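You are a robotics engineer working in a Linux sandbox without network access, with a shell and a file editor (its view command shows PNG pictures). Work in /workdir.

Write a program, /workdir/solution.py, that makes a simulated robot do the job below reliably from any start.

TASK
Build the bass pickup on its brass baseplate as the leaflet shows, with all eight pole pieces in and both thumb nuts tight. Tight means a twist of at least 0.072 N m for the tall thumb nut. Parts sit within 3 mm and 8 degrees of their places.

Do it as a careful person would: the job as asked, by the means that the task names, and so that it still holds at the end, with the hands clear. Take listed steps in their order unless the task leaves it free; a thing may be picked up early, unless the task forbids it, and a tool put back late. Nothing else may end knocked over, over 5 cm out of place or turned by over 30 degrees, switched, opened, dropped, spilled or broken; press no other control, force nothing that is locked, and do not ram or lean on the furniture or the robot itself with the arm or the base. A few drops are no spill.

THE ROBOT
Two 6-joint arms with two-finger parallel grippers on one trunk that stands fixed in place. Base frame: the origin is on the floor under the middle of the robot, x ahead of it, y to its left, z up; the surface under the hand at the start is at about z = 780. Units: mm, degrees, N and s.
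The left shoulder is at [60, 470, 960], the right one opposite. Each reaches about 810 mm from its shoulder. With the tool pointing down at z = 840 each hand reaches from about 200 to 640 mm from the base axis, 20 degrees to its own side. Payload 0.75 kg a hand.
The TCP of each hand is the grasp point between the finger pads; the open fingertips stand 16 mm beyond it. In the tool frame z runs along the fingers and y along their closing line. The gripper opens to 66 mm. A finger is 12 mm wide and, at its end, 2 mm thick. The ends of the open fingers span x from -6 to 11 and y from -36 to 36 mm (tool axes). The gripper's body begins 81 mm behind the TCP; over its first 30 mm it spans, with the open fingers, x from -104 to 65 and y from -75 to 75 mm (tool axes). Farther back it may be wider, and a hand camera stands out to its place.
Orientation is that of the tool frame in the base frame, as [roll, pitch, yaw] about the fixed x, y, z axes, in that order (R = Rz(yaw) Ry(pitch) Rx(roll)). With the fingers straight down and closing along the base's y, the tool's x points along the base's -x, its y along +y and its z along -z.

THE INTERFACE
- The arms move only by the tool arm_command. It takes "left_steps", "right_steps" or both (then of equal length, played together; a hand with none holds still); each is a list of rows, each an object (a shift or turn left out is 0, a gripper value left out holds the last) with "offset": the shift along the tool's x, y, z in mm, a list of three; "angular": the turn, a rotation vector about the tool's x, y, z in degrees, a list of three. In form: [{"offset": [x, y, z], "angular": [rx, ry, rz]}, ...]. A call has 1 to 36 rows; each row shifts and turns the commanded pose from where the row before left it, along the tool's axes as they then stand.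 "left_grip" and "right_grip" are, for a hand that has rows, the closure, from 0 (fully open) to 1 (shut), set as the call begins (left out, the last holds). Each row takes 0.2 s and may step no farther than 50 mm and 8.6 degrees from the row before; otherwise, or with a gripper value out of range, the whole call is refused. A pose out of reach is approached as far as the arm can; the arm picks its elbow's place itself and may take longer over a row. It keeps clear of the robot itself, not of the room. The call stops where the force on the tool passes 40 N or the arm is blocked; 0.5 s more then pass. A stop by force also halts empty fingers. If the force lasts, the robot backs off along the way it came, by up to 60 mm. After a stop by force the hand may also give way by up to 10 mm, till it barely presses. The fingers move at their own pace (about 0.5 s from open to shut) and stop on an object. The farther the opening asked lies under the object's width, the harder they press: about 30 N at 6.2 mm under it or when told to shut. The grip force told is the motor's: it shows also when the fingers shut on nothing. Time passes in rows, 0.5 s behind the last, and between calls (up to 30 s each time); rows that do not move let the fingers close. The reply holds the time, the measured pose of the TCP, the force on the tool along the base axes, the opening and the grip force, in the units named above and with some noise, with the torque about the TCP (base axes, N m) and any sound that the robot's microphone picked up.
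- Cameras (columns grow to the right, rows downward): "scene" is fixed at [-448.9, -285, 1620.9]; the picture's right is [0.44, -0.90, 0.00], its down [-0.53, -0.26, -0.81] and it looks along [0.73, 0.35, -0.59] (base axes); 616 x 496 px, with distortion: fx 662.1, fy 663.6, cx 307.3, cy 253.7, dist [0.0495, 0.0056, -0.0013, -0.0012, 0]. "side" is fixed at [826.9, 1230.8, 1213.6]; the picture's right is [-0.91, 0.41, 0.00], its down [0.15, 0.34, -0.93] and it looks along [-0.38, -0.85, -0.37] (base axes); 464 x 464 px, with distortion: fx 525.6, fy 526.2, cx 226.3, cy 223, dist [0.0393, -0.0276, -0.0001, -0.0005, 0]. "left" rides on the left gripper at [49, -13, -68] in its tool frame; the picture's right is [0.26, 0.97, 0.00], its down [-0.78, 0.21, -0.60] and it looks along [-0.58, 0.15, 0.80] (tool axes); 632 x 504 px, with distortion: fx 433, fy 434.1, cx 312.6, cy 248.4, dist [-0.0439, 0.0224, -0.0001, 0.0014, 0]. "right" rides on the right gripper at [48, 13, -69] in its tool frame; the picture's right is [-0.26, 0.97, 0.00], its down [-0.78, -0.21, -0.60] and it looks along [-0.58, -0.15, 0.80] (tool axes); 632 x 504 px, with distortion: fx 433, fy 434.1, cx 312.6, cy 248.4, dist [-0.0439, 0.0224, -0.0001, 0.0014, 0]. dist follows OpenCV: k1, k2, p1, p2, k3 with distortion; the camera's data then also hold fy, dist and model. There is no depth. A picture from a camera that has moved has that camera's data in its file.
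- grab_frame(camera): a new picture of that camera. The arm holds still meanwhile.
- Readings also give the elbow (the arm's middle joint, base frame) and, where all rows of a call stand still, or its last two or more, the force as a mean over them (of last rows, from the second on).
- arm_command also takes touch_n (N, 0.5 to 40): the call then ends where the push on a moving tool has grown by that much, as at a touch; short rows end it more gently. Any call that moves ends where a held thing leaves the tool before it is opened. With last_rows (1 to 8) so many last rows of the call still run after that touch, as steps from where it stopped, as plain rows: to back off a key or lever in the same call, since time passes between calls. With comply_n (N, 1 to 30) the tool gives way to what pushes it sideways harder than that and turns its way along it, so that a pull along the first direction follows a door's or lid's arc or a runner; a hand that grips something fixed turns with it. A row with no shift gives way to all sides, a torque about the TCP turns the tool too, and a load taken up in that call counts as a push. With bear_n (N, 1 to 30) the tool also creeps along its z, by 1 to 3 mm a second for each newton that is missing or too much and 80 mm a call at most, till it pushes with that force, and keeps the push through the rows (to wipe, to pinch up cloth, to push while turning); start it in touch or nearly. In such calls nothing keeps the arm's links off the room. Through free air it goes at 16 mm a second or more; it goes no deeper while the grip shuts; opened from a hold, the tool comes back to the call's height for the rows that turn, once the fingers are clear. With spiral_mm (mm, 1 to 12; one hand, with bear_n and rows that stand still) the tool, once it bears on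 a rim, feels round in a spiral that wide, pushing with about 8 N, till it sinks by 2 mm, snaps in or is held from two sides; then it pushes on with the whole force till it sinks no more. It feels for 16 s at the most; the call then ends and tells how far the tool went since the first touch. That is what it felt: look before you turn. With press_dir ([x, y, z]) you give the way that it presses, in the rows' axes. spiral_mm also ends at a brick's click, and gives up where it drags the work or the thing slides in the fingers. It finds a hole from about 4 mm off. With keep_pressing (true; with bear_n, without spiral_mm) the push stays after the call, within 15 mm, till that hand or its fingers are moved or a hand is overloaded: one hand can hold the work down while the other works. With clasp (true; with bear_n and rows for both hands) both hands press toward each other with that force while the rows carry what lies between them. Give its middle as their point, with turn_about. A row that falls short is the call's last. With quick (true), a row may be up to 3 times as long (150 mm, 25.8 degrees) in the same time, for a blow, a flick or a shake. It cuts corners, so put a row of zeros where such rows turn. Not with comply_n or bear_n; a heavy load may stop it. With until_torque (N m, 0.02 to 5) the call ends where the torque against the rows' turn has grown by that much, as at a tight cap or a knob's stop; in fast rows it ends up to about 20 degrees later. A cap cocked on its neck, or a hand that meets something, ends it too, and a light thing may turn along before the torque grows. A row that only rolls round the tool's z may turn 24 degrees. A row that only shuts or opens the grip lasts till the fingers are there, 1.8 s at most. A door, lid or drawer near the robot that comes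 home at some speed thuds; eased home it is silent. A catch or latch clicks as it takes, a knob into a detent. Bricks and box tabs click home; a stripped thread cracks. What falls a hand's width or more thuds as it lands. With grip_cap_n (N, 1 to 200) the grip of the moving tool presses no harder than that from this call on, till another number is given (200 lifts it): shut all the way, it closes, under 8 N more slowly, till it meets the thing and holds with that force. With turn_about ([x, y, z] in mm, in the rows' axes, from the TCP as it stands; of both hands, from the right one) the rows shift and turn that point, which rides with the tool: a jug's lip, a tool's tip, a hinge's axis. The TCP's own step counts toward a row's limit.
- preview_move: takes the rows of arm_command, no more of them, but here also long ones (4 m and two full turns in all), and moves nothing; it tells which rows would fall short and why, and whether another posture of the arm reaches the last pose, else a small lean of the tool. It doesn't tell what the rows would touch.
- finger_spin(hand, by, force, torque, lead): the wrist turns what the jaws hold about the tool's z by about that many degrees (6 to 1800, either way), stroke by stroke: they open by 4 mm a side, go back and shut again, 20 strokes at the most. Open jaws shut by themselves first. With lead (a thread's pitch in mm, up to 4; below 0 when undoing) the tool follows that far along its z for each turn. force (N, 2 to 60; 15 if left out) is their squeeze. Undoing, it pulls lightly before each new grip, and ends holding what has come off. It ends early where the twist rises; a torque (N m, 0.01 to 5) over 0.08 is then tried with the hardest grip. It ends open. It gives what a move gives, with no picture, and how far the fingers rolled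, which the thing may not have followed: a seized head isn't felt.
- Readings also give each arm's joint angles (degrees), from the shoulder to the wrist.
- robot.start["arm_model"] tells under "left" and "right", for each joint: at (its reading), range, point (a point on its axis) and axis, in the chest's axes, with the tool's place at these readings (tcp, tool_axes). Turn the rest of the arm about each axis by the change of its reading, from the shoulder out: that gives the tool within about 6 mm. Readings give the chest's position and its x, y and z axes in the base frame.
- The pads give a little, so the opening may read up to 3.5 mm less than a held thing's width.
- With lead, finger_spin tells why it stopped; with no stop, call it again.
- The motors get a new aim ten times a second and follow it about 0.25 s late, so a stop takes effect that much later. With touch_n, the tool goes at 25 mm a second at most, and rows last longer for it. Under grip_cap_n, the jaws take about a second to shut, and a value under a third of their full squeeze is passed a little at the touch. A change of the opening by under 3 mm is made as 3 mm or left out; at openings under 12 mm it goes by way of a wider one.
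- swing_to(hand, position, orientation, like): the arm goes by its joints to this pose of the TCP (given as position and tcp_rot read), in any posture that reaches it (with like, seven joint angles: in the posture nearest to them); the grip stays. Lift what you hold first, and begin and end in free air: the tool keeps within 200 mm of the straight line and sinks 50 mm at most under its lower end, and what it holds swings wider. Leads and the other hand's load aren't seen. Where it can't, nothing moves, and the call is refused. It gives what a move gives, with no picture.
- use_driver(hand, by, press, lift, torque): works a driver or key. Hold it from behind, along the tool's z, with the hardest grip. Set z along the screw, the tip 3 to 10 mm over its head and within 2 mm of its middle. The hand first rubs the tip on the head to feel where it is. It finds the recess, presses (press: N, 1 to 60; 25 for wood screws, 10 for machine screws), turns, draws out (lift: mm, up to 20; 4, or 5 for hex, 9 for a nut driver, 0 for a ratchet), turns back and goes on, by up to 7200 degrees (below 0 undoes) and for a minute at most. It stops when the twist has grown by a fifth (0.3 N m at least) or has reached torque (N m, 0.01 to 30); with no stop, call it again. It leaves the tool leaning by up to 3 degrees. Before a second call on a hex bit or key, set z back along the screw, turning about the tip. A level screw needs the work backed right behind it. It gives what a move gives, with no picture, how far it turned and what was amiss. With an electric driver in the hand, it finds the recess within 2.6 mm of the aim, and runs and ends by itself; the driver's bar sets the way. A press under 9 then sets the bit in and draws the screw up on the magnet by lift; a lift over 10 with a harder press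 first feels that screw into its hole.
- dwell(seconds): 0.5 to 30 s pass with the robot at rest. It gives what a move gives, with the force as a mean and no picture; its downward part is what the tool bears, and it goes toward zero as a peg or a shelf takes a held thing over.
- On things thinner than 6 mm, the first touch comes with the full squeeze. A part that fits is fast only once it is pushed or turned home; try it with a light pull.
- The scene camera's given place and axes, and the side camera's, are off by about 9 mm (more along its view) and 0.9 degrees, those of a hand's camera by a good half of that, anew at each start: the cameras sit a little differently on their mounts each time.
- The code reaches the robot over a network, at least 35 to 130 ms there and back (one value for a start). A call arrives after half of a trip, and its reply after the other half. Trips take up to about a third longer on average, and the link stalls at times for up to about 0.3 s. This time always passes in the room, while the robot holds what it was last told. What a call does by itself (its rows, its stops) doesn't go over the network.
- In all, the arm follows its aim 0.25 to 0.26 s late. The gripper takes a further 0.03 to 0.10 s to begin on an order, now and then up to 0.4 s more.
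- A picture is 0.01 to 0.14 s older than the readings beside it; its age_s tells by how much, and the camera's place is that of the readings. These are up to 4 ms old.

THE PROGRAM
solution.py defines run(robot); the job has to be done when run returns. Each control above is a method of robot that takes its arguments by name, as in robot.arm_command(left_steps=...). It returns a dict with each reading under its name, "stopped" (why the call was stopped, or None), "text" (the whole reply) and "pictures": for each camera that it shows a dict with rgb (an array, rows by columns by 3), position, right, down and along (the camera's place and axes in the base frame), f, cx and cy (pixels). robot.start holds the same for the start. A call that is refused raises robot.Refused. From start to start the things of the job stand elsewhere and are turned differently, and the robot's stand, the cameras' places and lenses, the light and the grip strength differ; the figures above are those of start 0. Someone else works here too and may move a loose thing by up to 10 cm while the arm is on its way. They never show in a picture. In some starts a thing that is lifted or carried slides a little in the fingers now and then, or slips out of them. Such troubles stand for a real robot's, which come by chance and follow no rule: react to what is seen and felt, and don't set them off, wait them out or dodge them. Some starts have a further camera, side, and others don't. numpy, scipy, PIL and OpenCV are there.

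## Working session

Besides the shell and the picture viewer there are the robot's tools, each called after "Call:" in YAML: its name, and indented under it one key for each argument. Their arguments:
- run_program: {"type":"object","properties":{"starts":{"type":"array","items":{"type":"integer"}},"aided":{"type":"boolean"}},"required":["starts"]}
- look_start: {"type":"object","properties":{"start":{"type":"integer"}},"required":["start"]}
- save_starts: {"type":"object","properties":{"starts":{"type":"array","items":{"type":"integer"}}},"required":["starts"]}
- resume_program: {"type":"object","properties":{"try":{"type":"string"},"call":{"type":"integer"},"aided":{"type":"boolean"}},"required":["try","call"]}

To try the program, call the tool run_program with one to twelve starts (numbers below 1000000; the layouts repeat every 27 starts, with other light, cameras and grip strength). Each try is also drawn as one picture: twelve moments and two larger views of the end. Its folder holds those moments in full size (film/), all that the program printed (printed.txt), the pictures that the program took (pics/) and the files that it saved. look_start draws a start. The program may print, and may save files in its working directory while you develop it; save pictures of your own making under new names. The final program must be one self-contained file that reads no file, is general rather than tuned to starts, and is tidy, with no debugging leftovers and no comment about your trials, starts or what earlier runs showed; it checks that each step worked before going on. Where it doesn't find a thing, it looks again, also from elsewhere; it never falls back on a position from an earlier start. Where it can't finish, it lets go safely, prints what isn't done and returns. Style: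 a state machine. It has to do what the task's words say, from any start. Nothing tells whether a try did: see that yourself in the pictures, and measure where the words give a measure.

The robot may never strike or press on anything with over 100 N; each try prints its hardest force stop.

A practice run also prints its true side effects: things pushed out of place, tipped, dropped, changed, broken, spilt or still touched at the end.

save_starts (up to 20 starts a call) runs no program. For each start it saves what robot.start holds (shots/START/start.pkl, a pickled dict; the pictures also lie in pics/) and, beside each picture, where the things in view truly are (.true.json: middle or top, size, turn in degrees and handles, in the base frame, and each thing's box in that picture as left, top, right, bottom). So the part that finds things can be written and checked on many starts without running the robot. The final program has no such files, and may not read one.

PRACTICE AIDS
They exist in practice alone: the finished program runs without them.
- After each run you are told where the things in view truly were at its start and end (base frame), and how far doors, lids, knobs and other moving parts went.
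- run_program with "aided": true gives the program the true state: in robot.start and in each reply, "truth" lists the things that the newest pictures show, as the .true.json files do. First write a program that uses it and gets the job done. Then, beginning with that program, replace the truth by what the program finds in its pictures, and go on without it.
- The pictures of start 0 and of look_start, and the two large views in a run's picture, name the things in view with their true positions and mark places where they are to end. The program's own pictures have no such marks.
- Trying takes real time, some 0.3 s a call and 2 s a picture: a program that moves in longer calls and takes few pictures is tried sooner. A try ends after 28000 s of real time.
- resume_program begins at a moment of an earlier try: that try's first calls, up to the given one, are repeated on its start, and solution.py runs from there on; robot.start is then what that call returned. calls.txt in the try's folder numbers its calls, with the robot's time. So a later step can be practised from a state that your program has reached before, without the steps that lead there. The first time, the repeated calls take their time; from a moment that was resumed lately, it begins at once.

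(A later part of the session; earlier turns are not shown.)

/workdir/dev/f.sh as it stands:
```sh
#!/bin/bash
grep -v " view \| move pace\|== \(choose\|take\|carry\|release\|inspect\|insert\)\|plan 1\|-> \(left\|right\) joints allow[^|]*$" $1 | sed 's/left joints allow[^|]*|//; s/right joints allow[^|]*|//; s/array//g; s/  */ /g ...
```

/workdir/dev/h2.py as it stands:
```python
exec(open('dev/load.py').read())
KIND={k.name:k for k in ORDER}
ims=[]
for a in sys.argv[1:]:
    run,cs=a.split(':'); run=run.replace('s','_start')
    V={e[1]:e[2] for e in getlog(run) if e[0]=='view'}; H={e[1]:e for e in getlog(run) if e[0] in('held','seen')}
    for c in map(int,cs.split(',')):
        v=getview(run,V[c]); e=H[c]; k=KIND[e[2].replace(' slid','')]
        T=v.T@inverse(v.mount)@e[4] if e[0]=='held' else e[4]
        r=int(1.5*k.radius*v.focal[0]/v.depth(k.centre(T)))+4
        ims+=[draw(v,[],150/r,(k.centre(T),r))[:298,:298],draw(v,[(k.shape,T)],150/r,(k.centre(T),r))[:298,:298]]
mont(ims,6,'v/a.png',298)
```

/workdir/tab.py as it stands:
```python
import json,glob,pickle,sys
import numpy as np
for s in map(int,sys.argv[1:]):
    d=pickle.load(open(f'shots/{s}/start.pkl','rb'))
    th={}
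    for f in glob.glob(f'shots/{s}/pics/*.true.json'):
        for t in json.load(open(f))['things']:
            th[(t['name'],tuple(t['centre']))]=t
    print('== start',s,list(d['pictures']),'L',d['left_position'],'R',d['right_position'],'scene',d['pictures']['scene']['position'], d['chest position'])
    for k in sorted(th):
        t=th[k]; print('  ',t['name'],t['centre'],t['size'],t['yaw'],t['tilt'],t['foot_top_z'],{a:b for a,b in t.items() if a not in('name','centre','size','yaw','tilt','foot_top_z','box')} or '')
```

```bash
cd /workdir; dev/f.sh runs/014_start0/log.txt | awk -F'[][]' '$2>589' | grep "stopped\|snug\|nut \[\|PRINT\|sound\|crack" | cut -c1-130 | awk 'NR%2==0' | head -50; grep -c ramp runs/014_start0/log.txt; grep ramp runs/014_start0/log.txt | sed 's/.*cmd-q \([0-9.-]*\).*/\1/' | sort -n | tail -5; for s in 5 11; do echo == $s;  dev/f.sh runs/014_start$s/log.txt | grep "stopped\|snug\|nut \[\|PRINT\|sound\|crack\|strokes" | cut -c1-130 | grep -B1 -A0 "stopped\|snug\|PRINT\|strokes" | grep -v "^--"; done
```

```text
[602] 852s nut [ -0.11 -63.22 798.96] 0.69/13 truth (([ 20., -59., 810.]), -121.0, 0)
[604] 856s PRINT setback in tighten: the left arm was stopped: stopped in row 1 (left hand): the held thing left the tool; 
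[622] 877s  {'until_torque': 0.1} -> stopped in row 4 (left hand): the torque grew by the amount asked; 
[625] 882s snug False 43.6 F[ 1. -2.1 0.5] gap 16.1 g 15.6 M [0.16, 0.1, 0.11]
[643] 902s nut [ -0.4 -63.24 799.16] 0.74/42 truth (([ 20., -59., 810.]), -124.0, 0)
[661] 923s nut [ -0.32 -63.26 799.2 ] 0.65/40 truth (([ 20., -59., 810.]), -128.0, 0)
[681] 942s nut [ -0.61 -63.57 799.65] 0.81/84 truth (([ 20., -59., 810.]), -129.0, 0)
[686] 950s nut [ -0.6 -63.51 799.52] 0.90/82 truth (([ 20., -59., 810.]), -129.0, 0)
[690] 956s nut [ -0.22 -63.5 798.1 ] 0.62/53 truth (([ 21., -59., 810.]), -129.0, 0)
[708] 977s nut [ -0.13 -63.26 798.04] 0.37/54 truth (([ 20., -60., 810.]), -130.0, 0)
[726] 997s nut [ -0.27 -63.27 796.76] 0.75/84 truth (([ 20., -59., 810.]), -133.0, 0)
[740] 1012s  {'until_torque': 0.1} -> stopped in row 4 (left hand): the torque grew by the amount asked; 
[743] 1018s snug False 44.0 F[ 0.8 -1. -0.2] gap 16.1 g 15.3 M [-0.02, -0.11, 0.04]
[761] 1038s nut [ -0.22 -63.27 797.95] 0.52/48 truth (([ 20., -59., 810.]), -135.0, 0)
[779] 1058s nut [ -0.27 -63.31 797.75] 0.51/51 truth (([ 20., -59., 810.]), -138.0, 0)
[795] 1073s nut [ -0.18 -63.31 798.07] 0.25/84 truth (([ 20., -59., 810.]), -138.0, 0)
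[798] 1076s nut [ 0.07 -63.28 799.29] 0.95/84 truth (([ 21., -59., 810.]), -137.0, 0)
[802] 1083s nut [ -0.13 -63.32 799.24] 0.96/50 truth (([ 21., -59., 810.]), -137.0, 0)
[820] 1104s nut [ -0.18 -63.35 799.72] 0.98/46 truth (([ 21., -59., 810.]), -138.0, 0)
[838] 1124s nut [ -0.34 -63.23 798.39] 0.83/84 truth (([ 20., -59., 810.]), -142.0, 0)
[854] 1143s  {'until_torque': 0.1} -> stopped in row 4 (left hand): the held thing left the tool; 
[857] 1148s snug False 44.5 F[ 4.4 -4.7 1. ] gap 13.0 g 0.7 M [0.01, 0.15, 0.03]
[875] 1169s nut [ -0.19 -63.22 799.26] 0.67/18 truth (([ 19., -57., 810.]), -142.0, 0)
[893] 1189s nut [ -0.03 -63.23 799.26] 0.00/0 truth (([ 19., -56., 810.]), -141.0, 0)
[917] 1214s nut [ -0.54 -63.5 800.04] 0.88/82 truth (([ 19., -56., 810.]), -141.0, 0)
[924] 1226s nut [ -0.7 -63.53 799.58] 0.89/82 truth (([ 19., -56., 810.]), -142.0, 0)
[928] 1233s nut [ 0.03 -63.34 798.13] 0.92/52 truth (([ 20., -56., 810.]), -142.0, 0)
[946] 1253s nut [ -0.1 -63.38 798.57] 1.00/48 truth (([ 20., -56., 810.]), -142.0, 0)
[964] 1274s nut [ -0.36 -63.26 798.58] 0.88/82 truth (([ 19., -56., 810.]), -146.0, 0)
[982] 1295s  {'until_torque': 0.1} -> stopped in row 4 (left hand): the held thing left the tool; 
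[985] 1301s  {'until_torque': 0.15} -> stopped in row 12 (left hand): the held thing left the tool; 
[988] 1303s nut [ 0.04 -63.14 801.03] 0.55/22 truth (([ 18., -56., 811.]), -145.0, 3)
[1006] 1323s nut [ -0.03 -63.23 799.21] 0.00/0 truth (([ 18., -55., 812.]), -145.0, 4)
[1024] 1344s nut [ -0.44 -63.17 799.15] 0.88/84 truth (([ 19., -55., 810.]), -145.0, 0)
238
2.78
2.80
2.83
2.91
3.00
== 5
[94] 169s PRINT a magnet is not where it should be
[109] 204s PRINT a magnet is not where it should be
[122] 239s PRINT a magnet is not where it should be
[173] 318s PRINT the magnet does not sit right
[611] 890s held thumb nut [-0.26 0.11 0.45 0.1 -0.08 0.08] 0.97/34 F[-7.7 9.3 0. ] gap 16.0 g 33.2
[627] 907s strokes left 108.0 0.00011459665254114654
[681] 1006s nut [ -0.25 64.28 800.41] 0.79/76 truth (([ 5., 64., 811.]), 127.0, 0)
[686] 1018s  {'until_torque': 0.1} -> stopped in row 6 (left hand): the torque grew by the amount asked; 
[688] 1020s nut [ -0.05 64.47 801.41] 0.68/72 truth (([ 6., 64., 810.]), 179.0, 0)
[689] 1026s  {'until_torque': 0.15} -> stopped in row 18 (left hand): the held thing left the tool; 
[689] 1026s snug True 76.1 F[-0.2 -0.3 1.3] gap 12.1 g 5.1 M [-0.03, -0.03, 0.03]
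[752] 1128s held thumb nut [ 0.13 0.02 0.15 0.05 -0.1 0.05] 0.94/34 F[ 3.8 -4.7 9.4] gap 16.0 g 33.2
[755] 1132s strokes left 72.0 0.00011459347208369784
[838] 1279s nut [ -0.27 -64.04 800.81] 0.79/76 truth (([ 5., -64., 810.]), -118.0, 0)
[843] 1291s  {'until_torque': 0.1} -> stopped in row 4 (left hand): the torque grew by the amount asked; 
[845] 1292s nut [ -0.32 -64.01 800.84] 0.87/77 truth (([ 5., -64., 810.]), 102.0, 0)
[846] 1298s snug False 51.5 F[-1.6 0.2 1.1] gap 16.4 g 30.9 M [-0.07, -0.08, 0.22]
[849] 1301s nut [ -0.55 -64.07 801.67] 0.86/84 truth (([ 5., -64., 810.]), 101.0, 0)
[849] 1301s strokes left 72.0 0.00011459347208369784
[866] 1318s nut [ -0.31 -64.01 801.09] 0.77/71 truth (([ 5., -64., 810.]), 101.0, 0)
[867] 1320s  {'until_torque': 0.1} -> stopped in row 2 (left hand): the torque grew by the amount asked; 
[869] 1321s nut [ -0.34 -64.04 801.33] 0.79/73 truth (([ 5., -64., 810.]), 100.0, 0)
[870] 1326s snug False 31.4 F[-1.2 0.6 -0.7] gap 15.2 g 18.6 M [-0.13, -0.22, 0.08]
[873] 1329s nut [ -0.48 -64.12 801.99] 0.88/84 truth (([ 5., -64., 810.]), 100.0, 0)
[873] 1329s strokes left 72.0 0.00011459347208369784
[886] 1341s nut [ -0.35 -64.01 801.17] 0.76/74 truth (([ 5., -64., 810.]), 100.0, 0)
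[887] 1343s  {'until_torque': 0.1} -> stopped in row 3 (left hand): the torque grew by the amount asked; 
[889] 1344s nut [ -0.05 -63.84 800.84] 0.75/75 truth (([ 5., -64., 810.]), 100.0, 0)
[890] 1346s  {'until_torque': 0.15} -> stopped in row 3 (left hand): the torque grew by the amount asked; 
[890] 1346s snug True -3.1 F[ 2.7 -3.1 0.7] gap 16.0 g 19.6 M [0.16, 0.2, 0.04]
[893] 1350s nut [ -0.17 -64. 801.83] 0.87/82 truth (([ 5., -64., 810.]), 100.0, 0)
[902] 1379s PRINT The pickup is built and both thumb nuts are tight.
== 11
[550] 684s held thumb nut [-0.18 -0.04 0.26 -0.14 0.01 0.18] 0.86/72 F[-10.2 -5.7 2.1] gap 15.8 g 33.2
[563] 696s strokes right 120.0 3.0000000021866167
[600] 757s nut [ -0.28 -63.84 802.71] 0.78/83 truth (([ 0., -59., 812.]), 36.0, 0)
[600] 757s PRINT setback in run_down: the hand has strayed from the thumb nut
[602] 760s strokes right 120.0 3.0000000021866167
[621] 787s nut [ 0.03 -63.85 800.62] 0.86/69 truth (([ 1., -59., 812.]), 61.0, 0)
[621] 787s PRINT setback in run_down: the hand has strayed from the thumb nut
[623] 790s strokes right 120.0 3.0000000021866167
[653] 836s nut [ -0.3 -63.87 800.48] 0.90/72 truth (([ 0., -59., 810.]), 63.0, 0)
[654] 838s  {'until_torque': 0.1} -> stopped in row 5 (right hand): the torque grew by the amount asked; 
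[656] 840s nut [ -0.18 -63.85 800.5 ] 0.94/81 truth (([ 0., -59., 810.]), 23.0, 0)
[657] 848s  {'until_torque': 0.15} -> stopped in row 19 (right hand): the torque grew by the amount asked; 
[657] 848s snug True 80.0 F[0.4 1.6 0.9] gap 16.0 g 20.2 M [0.07, -0.12, 0.0]
[708] 929s held thumb nut [ 0.24 0.1 -0.33 -0.15 0.37 -0.13] 0.90/50 F[2.4 1.9 2.3] gap 15.8 g 32.7
[718] 939s strokes left 84.0 0.00011459665254114654
[802] 1075s nut [ 0.75 64.31 800.29] 0.93/80 truth (([ 1., 69., 810.]), -85.0, 0)
[803] 1076s  {'until_torque': 0.1} -> stopped in row 4 (left hand): the torque grew by the amount asked; 
[805] 1077s nut [ 0.46 63.94 801.16] 0.70/70 truth (([ 1., 68., 810.]), -93.0, 0)
[806] 1081s  {'until_torque': 0.15} -> stopped in row 6 (left hand): the torque grew by the amount asked; 
[806] 1081s snug True 29.8 F[-2. 2.2 -0.4] gap 16.0 g 19.1 M [-0.19, -0.05, 0.01]
[809] 1084s nut [ 0.63 64.07 801.98] 0.89/82 truth (([ 1., 68., 810.]), -94.0, 0)
[818] 1110s PRINT The pickup is built and both thumb nuts are tight.
```

```bash
cd /workdir; dev/f.sh runs/014_start5/log.txt 150 | awk -F'[][]' '$2<215' | sed 's/ F\[.*//' | grep -v "home\|down" ; echo; dev/f.sh runs/014_start7/log.txt 150 | head -20
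```

```text
[0] 0s == survey
[30] 61s stock {}
[30] 61s == approach magnet [-100.24 185.08 801.99] left seat 0 lean 0 open 12.0/24.0 cpu 23
[33] 87s seen magnet [-100.24 185.08 801.99] [ 0.2 -0.02 -0.02] 0 deg 0.88/103
[41] 95s take [ 0.37 0.64 1.36 0.16 -0.11 0.56]
[44] 98s held magnet [ 0. 0.25 0.17 -0.05 -0.1 -0.38] 0.92/39
[44] 98s put seat 0 [-11.5 0. 795. ] up [0. 0. 1.] lean 0 open 18.9 drop 0.0
[46] 101s held magnet [ 0. 0.01 0.07 -0.17 -0.03 0. ] 0.90/39
[61] 133s  {'bear_n': 6, 'spiral_mm': 2.5, 'press_dir': [0.002, 0.0, 1.0]} -> the left tool went since the first touch: [-0.2, -0.8, 0.0]
[62] 133s held magnet [-0. -0.04 0.75 0.36 -0.15 0.23] 0.90/39
[62] 133s felt 1.4 [-0.29 0.77 -1.38 0.3 -0.02 1.16]
[65] 136s seated magnet 0 [-0.16 -0. -0.2 -0.1 -0.08 -0.65] 0.86/90 first 0.86 truth (([ -7., -1., 798.]), -91.0, 0)
[65] 136s == approach magnet [-55.18 184.97 802.03] left seat 1 lean 0 open 12.0/24.0 cpu 24
[68] 140s seen magnet [-55.18 184.97 802.03] [ 0.95 -3.65 -6.52] 0 deg 0.94/90
[68] 140s == approach magnet [-54.23 181.32 795.51] left seat 1 lean 0 open 12.0/24.0 cpu 25
[70] 142s seen magnet [-54.23 181.32 795.51] [ 0.03 -0.08 0.01] 0 deg 0.95/87
[78] 150s take [ 1.45 0.49 1.18 0.14 -0.23 0.25]
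[81] 153s held magnet slid [ 0.04 0.56 -3.58 -0.28 1.33 -0.38] 1.00/39
[81] 153s put seat None [-20. 100. 792.] up [0. 0. 1.] lean 2 open 23.9 drop 2.1
[83] 157s held magnet [ 0. -0.01 0.05 0.35 -0.02 -0.05] 0.95/39
[92] 167s seen magnet [-20. 100. 795.5] [ 0.08 -1.39 -0.05] 0 deg 0.63/95
[92] 167s == approach magnet [-19.92 98.61 795.45] left seat 1 lean 0 open 12.0/24.0 cpu 26
[94] 169s seen magnet [-19.92 98.61 795.45] NONE
[94] 169s PRINT a magnet is not where it should be
[94] 169s == search
[107] 196s stock {}
[107] 196s == approach magnet [-24.98 98.25 795.83] left seat 1 lean 8 open 12.0/24.0 cpu 34
[109] 204s seen magnet [-24.98 98.25 795.83] NONE
[109] 204s PRINT a magnet is not where it should be
[109] 204s == search
[120] 228s stock {}
[120] 228s == approach magnet [-82.74 125.86 795.59] left seat 1 lean 8 open 12.0/24.0 cpu 40
[122] 239s seen magnet [-82.74 125.86 795.59] NONE
[122] 239s PRINT a magnet is not where it should be
[122] 239s == search
[132] 255s stock {}
[132] 255s == approach magnet [-82.69 125.72 795.57] left seat 1 lean 8 open 12.0/24.0 cpu 45
[134] 265s seen magnet [-82.69 125.72 795.57] [ 0.18 -0.03 -0.06] 0 deg 0.63/102
[142] 273s take [ 1.22 0.28 0.49 0.12 -0.14 0.21]
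[145] 276s held magnet [-0.1 0.11 0.1 0.17 0.21 -0.48] 1.00/43
[145] 276s put seat 1 [ 11.5 0. 795. ] up [0. 0. 1.] lean 8 open 23.9 drop 0.0
[147] 280s held magnet [-0.03 0.02 0.1 -0.24 0.07 -0.13] 1.00/43
[168] 302s seated magnet 1 [-1.67 0.05 8.3 1.94 -2.48 -0.22] 0.90/108 first 0.73 truth (([ 16., 0., 798.]), -91.0, 0)
[173] 318s seated magnet 1 [ 2.16 -0.18 -6.74 -3.45 -5.69 -0.53] 0.82/262 first 0.68 truth (([ 16., 0., 798.]), -91.0, 0)
[173] 318s PRINT the magnet does not sit right
[173] 318s == approach magnet [ 11.49 -0.03 800.02] left seat 1 lean 10 open 12.0/19.0 cpu 49
[175] 324s seen magnet [ 11.49 -0.03 800.02] [0.34 0.63 0.08] 2 deg 0.84/87
[183] 332s take [ 0.22 -1.02 1.3 0.03 0.02 0.36]
[186] 340s held magnet [-0.15 -0.1 1.02 0.25 -0.22 -0.4 ] 1.00/40
[186] 340s put seat 1 [ 11.5 0. 795. ] up [0. 0. 1.] lean 8 open 23.9 drop 0.0
[188] 342s held magnet slid [-0.46 0.15 1.7 0.3 -4.3 0.53] 1.00/40
[209] 364s seated magnet 1 [ 0.83 -0.52 -0.34 0.05 0.04 -0.04] 0.87/91 first 0.87 truth (([ 17., -1., 798.]), -90.0, 0)
[209] 364s == approach coil [ 73.17 158.91 799.32] left seat 0 lean 16 open 22.0/34.0 cpu 50
[211] 369s seen coil [ 73.17 158.91 799.32] [ 0.15 0.14 -0.02] 0 deg 0.89/157

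[0] 0s == survey
[30] 59s stock {'cover': 1}
[30] 59s PRINT no cover is within reach
[30] 59s == search
[55] 118s stock {'cover': 1}
[55] 118s PRINT no cover is within reach
[55] 118s == search
[76] 174s stock {'cover': 1}
[76] 174s PRINT no cover is within reach
[76] 174s == search
[101] 235s stock {'cover': 1}
[101] 235s PRINT no cover is within reach
[101] 235s == search
[132] 303s stock {'pole piece': 1, 'cover': 1}
[132] 303s PRINT no cover is within reach
[132] 303s == search
[162] 382s stock {'cover': 1}
[162] 382s == leave
[163] 410s PRINT Not done: 2 x magnet not fitted, 2 x coil not fitted, 8 x pole piece not fitted, 1 x cover not fitted, 2 x thumb nut not fitted
```

```bash
cd /workdir; grep -v "joints allow" runs/014_start11/log.txt | sed 's/array//g; s/  */ /g' | awk -F'[][]' '$2>=563 && $2<625' | cut -c1-175 | sed 's/gap.* M/M/'
```

```text
[563] 696s view right ok=True share=0.76 trim=[ 0.22 0.24 -0. 0.01 -0.06 0.03]
[563] 696s seated thumb nut 0 [-0.23 0.05 1.68 -0.18 0.01 0. ] 0.77/102 first 0.42 truth (([ 0., -59., 815.]), 43.0, 0)
[563] 696s == choose
[563] 696s == align
[563] 696s strokes right 120.0 3.0000000021866167
[564] 700s move pace 40.0 miss [ 0.57 -0.34 -1.38 -0.09 0.04 -0.03]
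[565] 700s view right ok=True share=0.94 trim=[ 0.12 0. 0.19 -0.01 -0.03 0.03]
[566] 702s move pace 9 miss [ 0.05 -0.41 0.44 0.17 0.07 -0.01]
[569] 704s home [1.3 0.24 0.29] [0.17 0.07 0.01] lead [-0.21 0.18 0. ] off 1.32
[570] 706s move pace 9 miss [-0.09 0.12 0.03 -0.02 -0.14 -0.13]
[573] 709s home [0.49 0.43 0.97] [-0.17 -0.2 -0.03] lead [-0.21 0.18 0. ] off 0.65
[577] 712s == run_down
[579] 713s view right ok=True share=0.82 trim=[ 0.09 0.2 -0.11 0.01 0.01 0.05]
[579] 713s nut [ -0.28 -63.84 804.91] 0.87/83 truth (([ 0., -59., 815.]), 43.0, 0)
[579] 713s stroke 1 [-0.78 1.13 0.72] [ 0.06 0.02 -0.17 0.16 -0. ] F[ 0. 0.8 -0.6] M [0.08, -0.05, -0.02]
[580] 716s stroke 119 [0.41 0.59 0.55] [ 0.06 0.02 -0.17 0.16 -0. ] F[-6.2 -8.4 0.4] M [0.04, -0.24, -0.05]
[581] 718s stroke 1 [-0.54 -0.44 -0.53] [ 0.02 -0.02 0.13 -0.06 -0.1 ] F[-5.4 -5.8 -0.8] M [0.12, -0.12, 0.03]
[582] 720s stroke 120 [-0.64 -0.24 -0.54] [ 0.02 -0.02 0.13 -0.06 -0.1 ] F[ 0.6 1.6 -0.6] M [-0.08, -0.27, 0.04]
[583] 722s stroke 1 [-0.9 0.27 0.54] [ 0.03 0.03 -0.17 0.1 0.18] F[ 9. 11.2 -0.7] M [-0.21, 0.15, -0.02]
[584] 726s stroke 120 [0.85 0.45 0.51] [ 0.03 0.03 -0.17 0.1 0.18] F[ 2.5 2.8 -0.3] M [-0.06, -0.06, -0.01]
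[586] 728s view right ok=True share=0.87 trim=[ 0.1 0.24 -0.14 0.01 0. 0.09]
[586] 728s nut [ -0.45 -64.16 803.94] 0.25/84 truth (([ -1., -60., 814.]), 39.0, 0)
[586] 728s stroke 1 [-0.73 0.04 -0.67] [ 0.03 0.1 -0.06 0.03 0.01] F[-5.2 -5.5 -2. ] M [0.15, -0.16, 0.03]
[587] 730s stroke 120 [ 0.06 -0.01 -0.74] [ 0.03 0.1 -0.06 0.03 0.01] F[ 2.7 3.2 -0.1] M [-0.27, -0.07, 0.04]
[588] 733s stroke 1 [-0.51 -0.42 -0.65] [ 0.02 0.11 -0.08 -0.08 0.09] F[ 0.6 0.8 -0.1] M [-0.04, -0.06, 0.02]
[589] 736s stroke 120 [ 0.17 -0.05 -0.66] [ 0.02 0.11 -0.08 -0.08 0.09] F[ 0.3 -0.2 -0.6] M [-0.06, -0.26, 0.08]
[590] 738s stroke 1 [-0.71 -0.75 -0.26] [ 0. 0.1 -0.17 -0.05 0.3 ] F[ 0.8 0.4 -0.6] M [-0.04, -0.03, 0.01]
[591] 740s stroke 120 [ 0.41 0.37 -0.68] [ 0. 0.1 -0.17 -0.05 0.3 ] F[-3.5 -6. 0.6] M [-0.16, -0.16, 0.03]
[593] 742s view right ok=True share=0.88 trim=[ 0.09 0.27 -0.11 0.01 0. 0.09]
[593] 742s nut [ -0.66 -64.28 803.03] 0.60/68 truth (([ -1., -60., 813.]), 35.0, 0)
[593] 742s stroke 1 [-1.79 -1.27 -2.11] [ 0.04 0.09 0.22 -0.01 0.09] F[6.6 7.2 1.4] M [-0.19, 0.16, 0.03]
[594] 745s stroke 120 [ 0.59 -0.45 -1.59] [ 0.04 0.09 0.22 -0.01 0.09] F[ 0.1 -0.2 -0.1] M [-0.14, -0.18, 0.01]
[595] 748s stroke 1 [ 0.05 0.58 -0.46] [-0.03 0.08 -0.06 0.12 -0.22] F[-6. -6.2 -0.9] M [0.17, -0.14, 0.01]
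[596] 750s stroke 120 [ 0.61 0.27 -0.39] [-0.03 0.08 -0.06 0.12 -0.22] F[3.6 4.9 1.6] M [-0.15, 0.08, 0.02]
[597] 752s stroke 1 [-0.21 -0.78 -3.21] [-0.01 0.09 0.45 -0.11 -0.59] F[0.2 0.4 0.7] M [-0.25, 0.1, 0.06]
[598] 755s stroke 120 [-0.73 -1.05 -3.02] [-0.01 0.09 0.45 -0.11 -0.59] F[4.4 4.3 1.6] M [-0.24, -0.01, 0.0]
[600] 757s view right ok=True share=0.83 trim=[ 0.13 0.25 -0.13 0. -0.01 0.12]
[600] 757s nut [ -0.28 -63.84 802.71] 0.78/83 truth (([ 0., -59., 812.]), 36.0, 0)
[600] 757s stroke 1 [-4.53 4.96 1.43] [ 0.57 0.12 -0.51 0.23 0.26] F[8.5 6.8 0. ] M [-0.12, 0.18, -0.04]
[600] 757s PRINT setback in run_down: the hand has strayed from the thumb nut
[600] 757s == recover
[602] 760s move pace 12.0 miss [ 0.52 0.83 -0.62 -0.08 0.17 -0.07]
[602] 760s == choose
[602] 760s == align
[602] 760s strokes right 120.0 3.0000000021866167
[603] 763s move pace 40.0 miss [ 0.1 0.23 1.09 0.15 -0.13 -0.19]
[604] 763s view right ok=True share=0.93 trim=[-0.05 -0.09 0.18 -0.01 -0.02 -0.05]
[605] 765s move pace 9 miss [ 0.97 -0.56 -0.86 0.14 -0.08 0.08]
[608] 767s home [-0.46 0.13 0.82] [ 0.09 -0.03 0.16] lead [-0.21 0.18 0. ] off 0.48
[612] 770s == run_down
[614] 772s view right ok=True share=0.91 trim=[ 0.22 -0.25 -0.02 -0.03 -0.01 0.04]
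[614] 772s nut [ -0.27 -63.81 802.7 ] 0.82/84 truth (([ 0., -59., 812.]), 38.0, 0)
[614] 772s stroke 0 [0.39 0.88 1.32] [-0.02 0.02 -0.3 0.1 0.01] F[-2.1 -1.2 -2. ] M [0.14, -0.04, -0.02]
[615] 776s stroke 119 [0.52 0.78 0.73] [-0.02 0.02 -0.3 0.1 0.01] F[6.1 7. 0.1] M [-0.23, 0.04, 0.01]
[616] 778s stroke 1 [-0.54 -1.09 -2.19] [-0.06 0.05 0.32 0.05 -0.27] F[-4.4 -5.4 -2.2] M [0.12, -0.12, -0.02]
[617] 780s stroke 120 [-1.42 -0.72 -2.23] [-0.06 0.05 0.32 0.05 -0.27] F[-1.1 -1. -0.6] M [0.08, -0.19, 0.01]
[618] 782s stroke 1 [-0.79 1.58 1.65] [ 0.11 0.14 -0.59 0.09 0.4 ] F[ 4.2 3.5 -1. ] M [0.01, 0.03, -0.01]
[619] 785s stroke 120 [1.05 1.25 1.44] [ 0.11 0.14 -0.59 0.09 0.4 ] F[0.3 1.5 0.2] M [-0.14, -0.18, 0.05]
[621] 787s view right ok=True share=0.91 trim=[ 0.21 0.08 -0.03 0. -0. 0.07]
[621] 787s nut [ 0.03 -63.85 800.62] 0.86/69 truth (([ 1., -59., 812.]), 61.0, 0)
[621] 787s stroke 1 [-0.81 -2.46 -3.13] [-0.11 0.09 0.42 -0. -0.1 ] F[ -8.7 -10.6 -1.1] M [0.2, -0.12, -0.03]
[621] 787s PRINT setback in run_down: the hand has strayed from the thumb nut
[621] 787s == recover
[623] 790s move pace 12.0 miss [ 0.11 0.85 -0.1 -0.12 0.2 0.03]
[623] 790s == choose
[623] 790s == align
[623] 790s strokes right 120.0 3.0000000021866167
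[624] 794s move pace 40.0 miss [-0.66 0.78 0.78 0.14 -0.1 -0.16]
```

```bash
cd /workdir; export OPENBLAS_NUM_THREADS=1; python dev/h2.py 014s5:33,68,70,81,92,94,134,168 014s0:32,47,75,102
```

```text
(no output)
```

View /workdir/v/a.png

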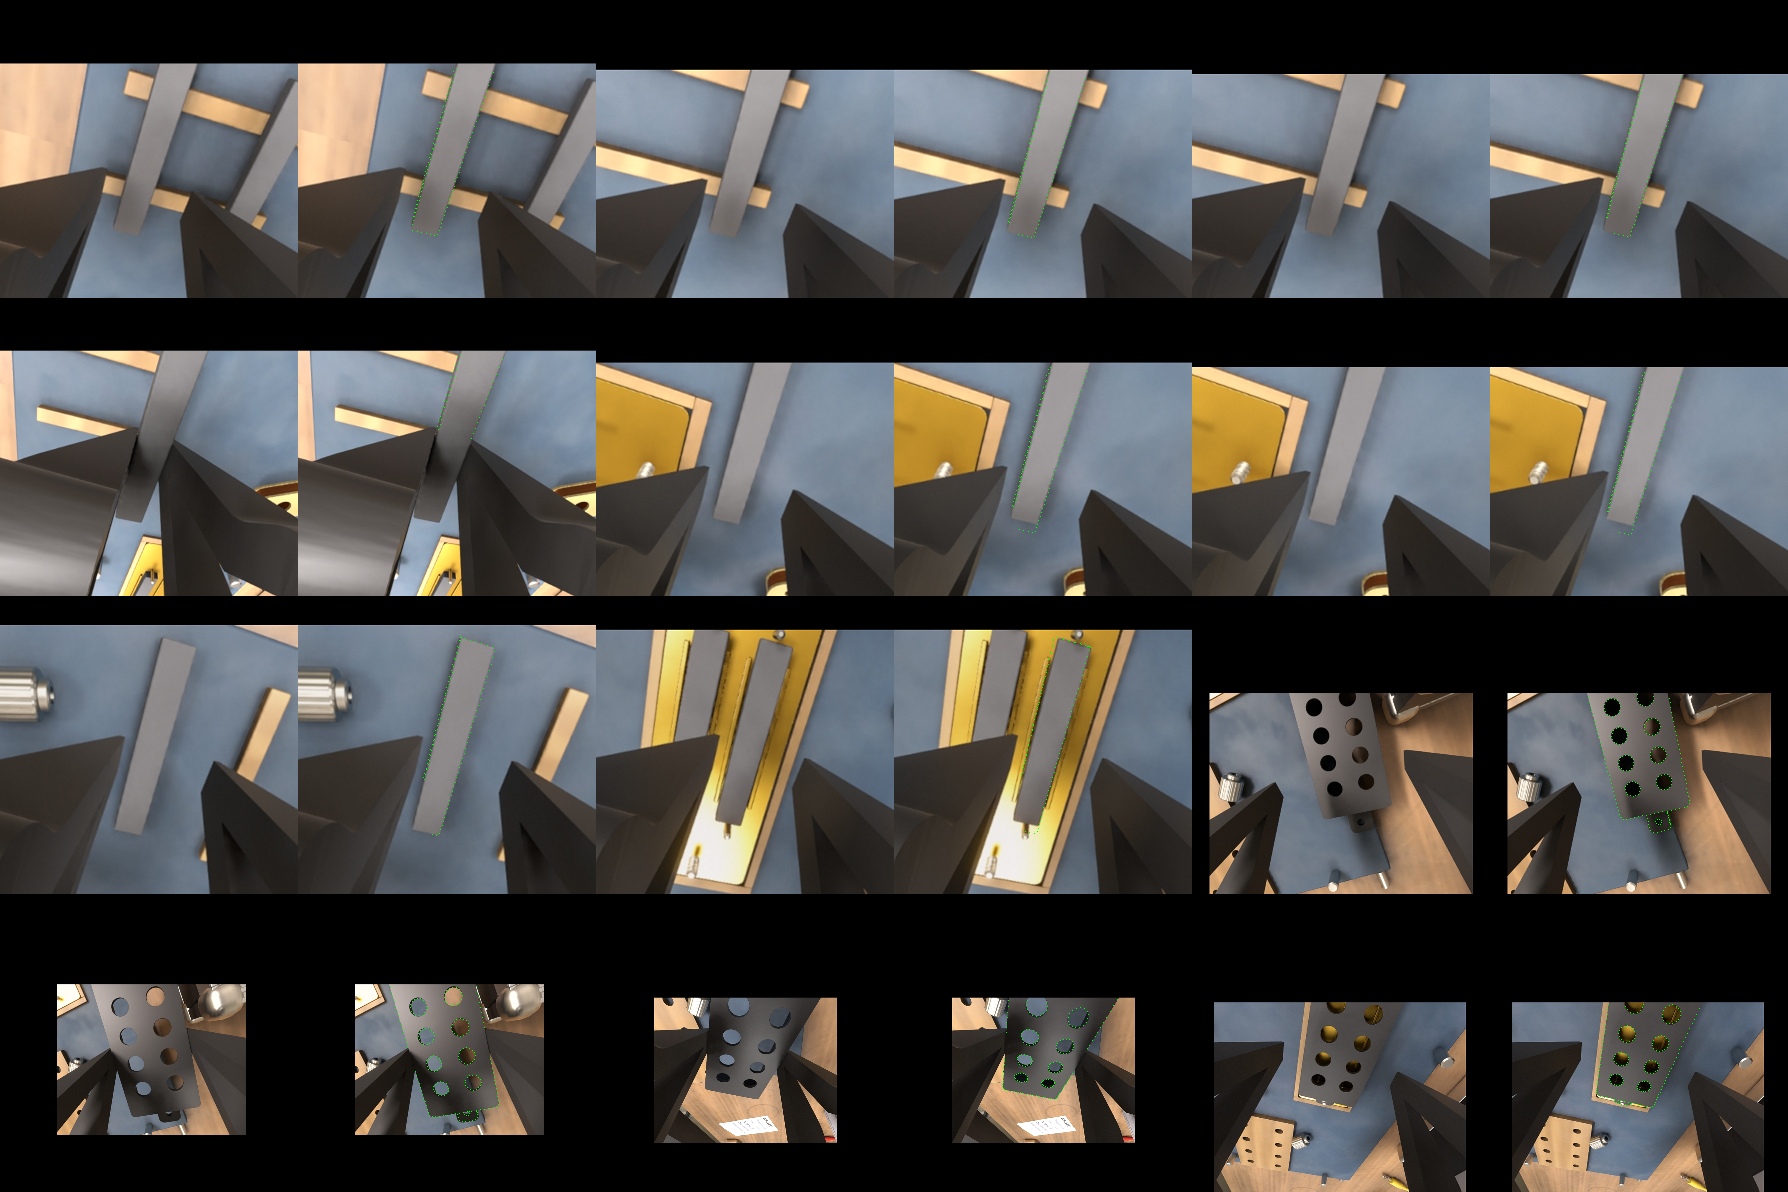

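```bash
cd /workdir; export OPENBLAS_NUM_THREADS=1; (timeout 560 python dev/d2.py 014_start7 014_start0 014_start5 014_start11 013_start1 013_start3 013_start4 013_start7 013_start12 > v/d2a.txt 2>&1 &) ; timeout 560 python dev/d2.py 013_start13 013_start14 013_start15 013_start16 013_start18 012_start17 012_start19 012_start20 012_start9 012_start10 > v/d2b.txt 2>&1; sleep 5; ls runs | tr '\n' ' '; cat v/d2a.txt v/d2b.txt | grep -v "pole piece max" | cut -c1-190
```

```text
002_start1 004_start0 005_start0 005_start10 005_start3 005_start9 006_start0 006_start1 006_start10 006_start14 006_start17 006_start18 006_start19 006_start20 006_start3 006_start4 006_start5 006_start9 007_start19 007_start3 008_start19 009_start11 009_start12 009_start5 010_start19 011_start19 012_start10 012_start11 012_start12 012_start14 012_start19 013_start1 013_start11 013_start12 013_start13 013_start14 013_start15 013_start16 013_start18 013_start3 013_start4 013_start5 013_start7 014_start0 014_start11 014_start5 014_start7 == 014_start7 12 views 14 parts, cpu 19.0
   magnet max 1.0  0.93/551 0.93/639 | rivals 0.70/584* 0.68/562* 0.60/244 0.53/633*
   coil max 1.1  0.99/959 0.90/675 | rivals 0.70/889* 0.70/974* 0.55/966* 0.64/630*
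Traceback (most recent call last):
  File "/workdir/dev/d2.py", line 27, in <module>
    print('  ',k.name,'max %.1f'%np.abs(ds).max(),'MISSING' if len(good)<len(k.seats) else '',*good,'| rivals',*bad[:4])
                                 ~~~~~~~~~~~~~~^^
ValueError: zero-size array to reduction operation maximum which has no identity
== 013_start13 12 views 15 parts, cpu 17.1
   magnet max 0.9  0.90/754 0.84/678 | rivals 0.63/635* 0.64/719* 0.49/166 0.54/13
   coil max 1.4  0.95/1060 0.91/858 | rivals 0.65/964* 0.54/927* 0.54/93 0.50/40
   cover max 0.6  0.90/961 | rivals 0.60/878*
   thumb nut max 0.6  0.85/482g0.65/741 0.69/508g0.61/834 | rivals 0.59/714g0.57/882* 0.63/456g0.51/768*
== 013_start14 12 views 15 parts, cpu 15.6
   magnet max 0.9  0.84/683 0.77/528 | rivals 0.64/489 0.60/506 0.62/685* 0.51/527
   coil max 1.3  0.93/1183 0.92/1039 | rivals 0.40/250 0.14/384 0.27/71 0.35/988*
   cover max 0.7  0.88/1564 | rivals 0.55/1524*
   thumb nut max 0.4  0.61/592g0.77/1189 0.78/312g0.85/507 | rivals 0.53/595g0.71/1174* 0.50/733g0.67/949* 0.48/463g0.69/513* 0.38/389g0.54/627*
== 013_start15 12 views 15 parts, cpu 18.2
   magnet max 0.9  0.85/542 0.90/493 | rivals 0.63/533* 0.62/492* 0.73/158 0.68/170
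   coil max 1.6  0.92/1390 0.93/970 | rivals 0.61/1464* 0.45/182 0.46/208 0.48/905*
   cover max 0.5  0.93/1402 | rivals 0.60/1358*
   thumb nut max 0.5  0.74/552g0.72/1030 0.73/551g0.74/876 | rivals 0.59/592g0.66/1062* 0.67/475g0.67/879* 0.58/696g0.57/851* 0.59/570g0.46/664*
== 013_start16 13 views 14 parts, cpu 23.3
   magnet max 0.9  0.85/1070 0.91/797 | rivals 0.64/1038* 0.56/196 0.63/198 0.55/208
   coil max 1.3  0.94/1554 0.97/1070 | rivals 0.61/1496* 0.33/306 0.60/166 0.29/246
   cover max 1.1  0.89/1306 | rivals
   thumb nut max 0.7  0.80/1124g0.68/1990 0.76/467g0.56/810 | rivals 0.62/1145g0.61/1989* 0.71/382g0.52/786* 0.54/386g0.43/770*
== 013_start18 12 views 14 parts, cpu 19.2
   magnet max 0.9  0.88/800 0.88/799 | rivals 0.69/398 0.63/800* 0.51/447 0.69/728*
   coil max 1.2  0.95/1278 0.96/1240 | rivals 0.67/1206* 0.64/1159* 0.75/118 0.59/190
   cover max 0.6  0.87/1279 | rivals
   thumb nut max 0.5 MISSING 0.73/853g0.69/1446 | rivals 0.71/711g0.63/1443* 0.44/745g0.50/1409*
Traceback (most recent call last):
  File "/workdir/dev/d2.py", line 10, in <module>
    views=[getview(run,d) for d in [e for e in getlog(run) if e[0]=='survey'][0][2]]
                                               ~~~~~~^^^^^
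  File "<string>", line 10, in getlog
FileNotFoundError: [Errno 2] No such file or directory: '/workdir/runs/012_start17/log.pkl'
```

```bash
cd /workdir; export OPENBLAS_NUM_THREADS=1; sed -i "s/np.abs(ds).max()/np.abs(ds).max(initial=0)/" dev/d2.py; grep "pole" v/d2b.txt | cut -c1-250; timeout 560 python dev/d2.py -v 014_start7 | grep -i "cover" | cut -c1-150; python tab.py 7 18 16 | cut -c1-150 | grep -i "cover\|nut\|start\|==" ; cat dev/m1.py
```

```text
   pole piece max 0.4  0.83/606g0.52/305 0.79/491g0.66/261 0.83/508g0.64/238 0.83/446g0.68/193 0.81/558g0.50/279 0.82/397g0.55/207 0.88/340g0.46/150 0.85/388g0.48/195 | rivals 0.62/80g-1179.49/0
   pole piece max 0.4  0.71/314g0.87/182 0.69/435g0.71/239 0.68/275g0.80/153 0.74/307g0.79/161 0.71/275g0.71/152 0.65/322g0.62/198 0.70/292g0.64/181 0.66/262g0.68/543 | rivals 0.46/269g0.62/336
   pole piece max 0.6  0.75/538g0.72/334 0.76/573g0.65/314 0.77/465g0.78/249 0.69/392g0.68/240 0.73/450g0.66/289 0.71/419g0.74/242 0.77/231g0.65/423 0.68/198g0.66/342 | rivals
   pole piece max 0.6 MISSING 0.77/623g0.72/316 0.78/667g0.70/323 0.83/633g0.63/356 0.77/475g0.53/234 0.81/496g0.48/265 0.71/303g0.67/477 0.70/217g0.58/327 | rivals
   pole piece max 0.6  0.79/550g0.66/323 0.76/312g0.71/182 0.74/532g0.67/291 0.73/338g0.73/194 0.61/353g0.67/535 0.64/248g0.71/448 0.66/170g0.64/98 0.62/170g0.66/96 | rivals 0.26/180g0.02/19
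states cover 5817 151242
   cover max 0.0 MISSING | rivals
== start 7 ['scene', 'right', 'left', 'side'] L [353.6, 363.4, 1064.6] R [352.5, 0.6, 996.6] scene [-129.6 1210.6 1205.5] [-0.1, 0.0, 959.8]
   pickup cover [469.0, -130.0, 798.0] [146.0, 52.0, 24.0] 40.0 14 [780.0, 815.0] 
   tall thumb nut [262.0, 52.0, 800.0] [18.0, 18.0, 22.0] 4.0 90 [789.0, 812.0] 
   tall thumb nut [308.0, 120.0, 800.0] [18.0, 18.0, 22.0] 65.0 90 [789.0, 812.0] 
== start 18 ['scene', 'right', 'left', 'side'] L [316.3, 371.0, 1071.1] R [287.7, 6.5, 996.8] scene [ 266.5 -560.1 1131.9] [0.1, 0.1, 960.0]
   pickup cover [470.0, -5.0, 804.0] [146.0, 52.0, 24.0] -90.0 0 [792.0, 815.0] 
   tall thumb nut [287.0, 193.0, 791.0] [18.0, 18.0, 22.0] 168.0 56 [775.0, 808.0] 
   tall thumb nut [482.0, 268.0, 801.0] [18.0, 18.0, 22.0] -166.0 90 [792.0, 810.0] 
== start 16 ['scene', 'right', 'left', 'side'] L [260.5, 126.4, 1096.5] R [271.8, -95.8, 1056.2] scene [ 879.2 -399.5 1575.7] [0.0, 0.1, 959.9]
   pickup cover [425.0, -195.0, 803.0] [146.0, 52.0, 24.0] 112.0 9 [779.0, 827.0] 
   tall thumb nut [290.0, -206.0, 788.0] [18.0, 18.0, 22.0] -24.0 90 [777.0, 800.0] 
   tall thumb nut [332.0, -28.0, 800.0] [18.0, 18.0, 22.0] -94.0 90 [789.0, 812.0] 
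exec(open('dev/p1.py').read().split("if __name__")[0])
# top-down maps of layouts
ims=[]
for s in map(int,sys.argv[1:]):
    O,th=things(s); parts=truth_parts(O,th); S=1.5
    im=np.full((int(330*S),int(640*S),3),235,np.uint8)
    P=lambda p: np.round(np.c_[(320-p[:,1])*S,(150-p[:,0])*S]).astype(np.int32)
    def poly(c,col): cv2.fillConvexPoly(im,cv2.convexHull(P(c)),col)
    for h in FURNITURE.hulls[1:]: poly(h.corners,(90,90,90))
    poly(rounded(*BOARD),(230,190,150)); poly(rounded(*FRAME),(120,190,220)); poly(rounded(*BLOCK),(120,170,220))
    for p in parts:
        col={MAGNET:(40,40,40),COIL:(0,60,160),POLE:(0,130,0),COVER:(160,0,160),NUT:(0,0,255)}[p.kind]
        for h in p.kind.shape.hulls: poly(carry(p.T,h.corners),col)
    cv2.putText(im,f'{s} O={O[:2]}',(5,20),0,.6,(255,255,255),2); ims.append(im)
    print(s,O[:2],[(t['name'][-5:],(np.array(t['centre'])-O).tolist(),t['yaw'],t['tilt']) for t in th if t['name']=='pickup coil' and t['centre'][0]-O[0]>80])
while len(ims)%2: ims.append(ims[0]*0)
cv2.imwrite('v/a.png',np.vstack([np.hstack(ims[i:i+2]) for i in range(0,len(ims),2)]))
```

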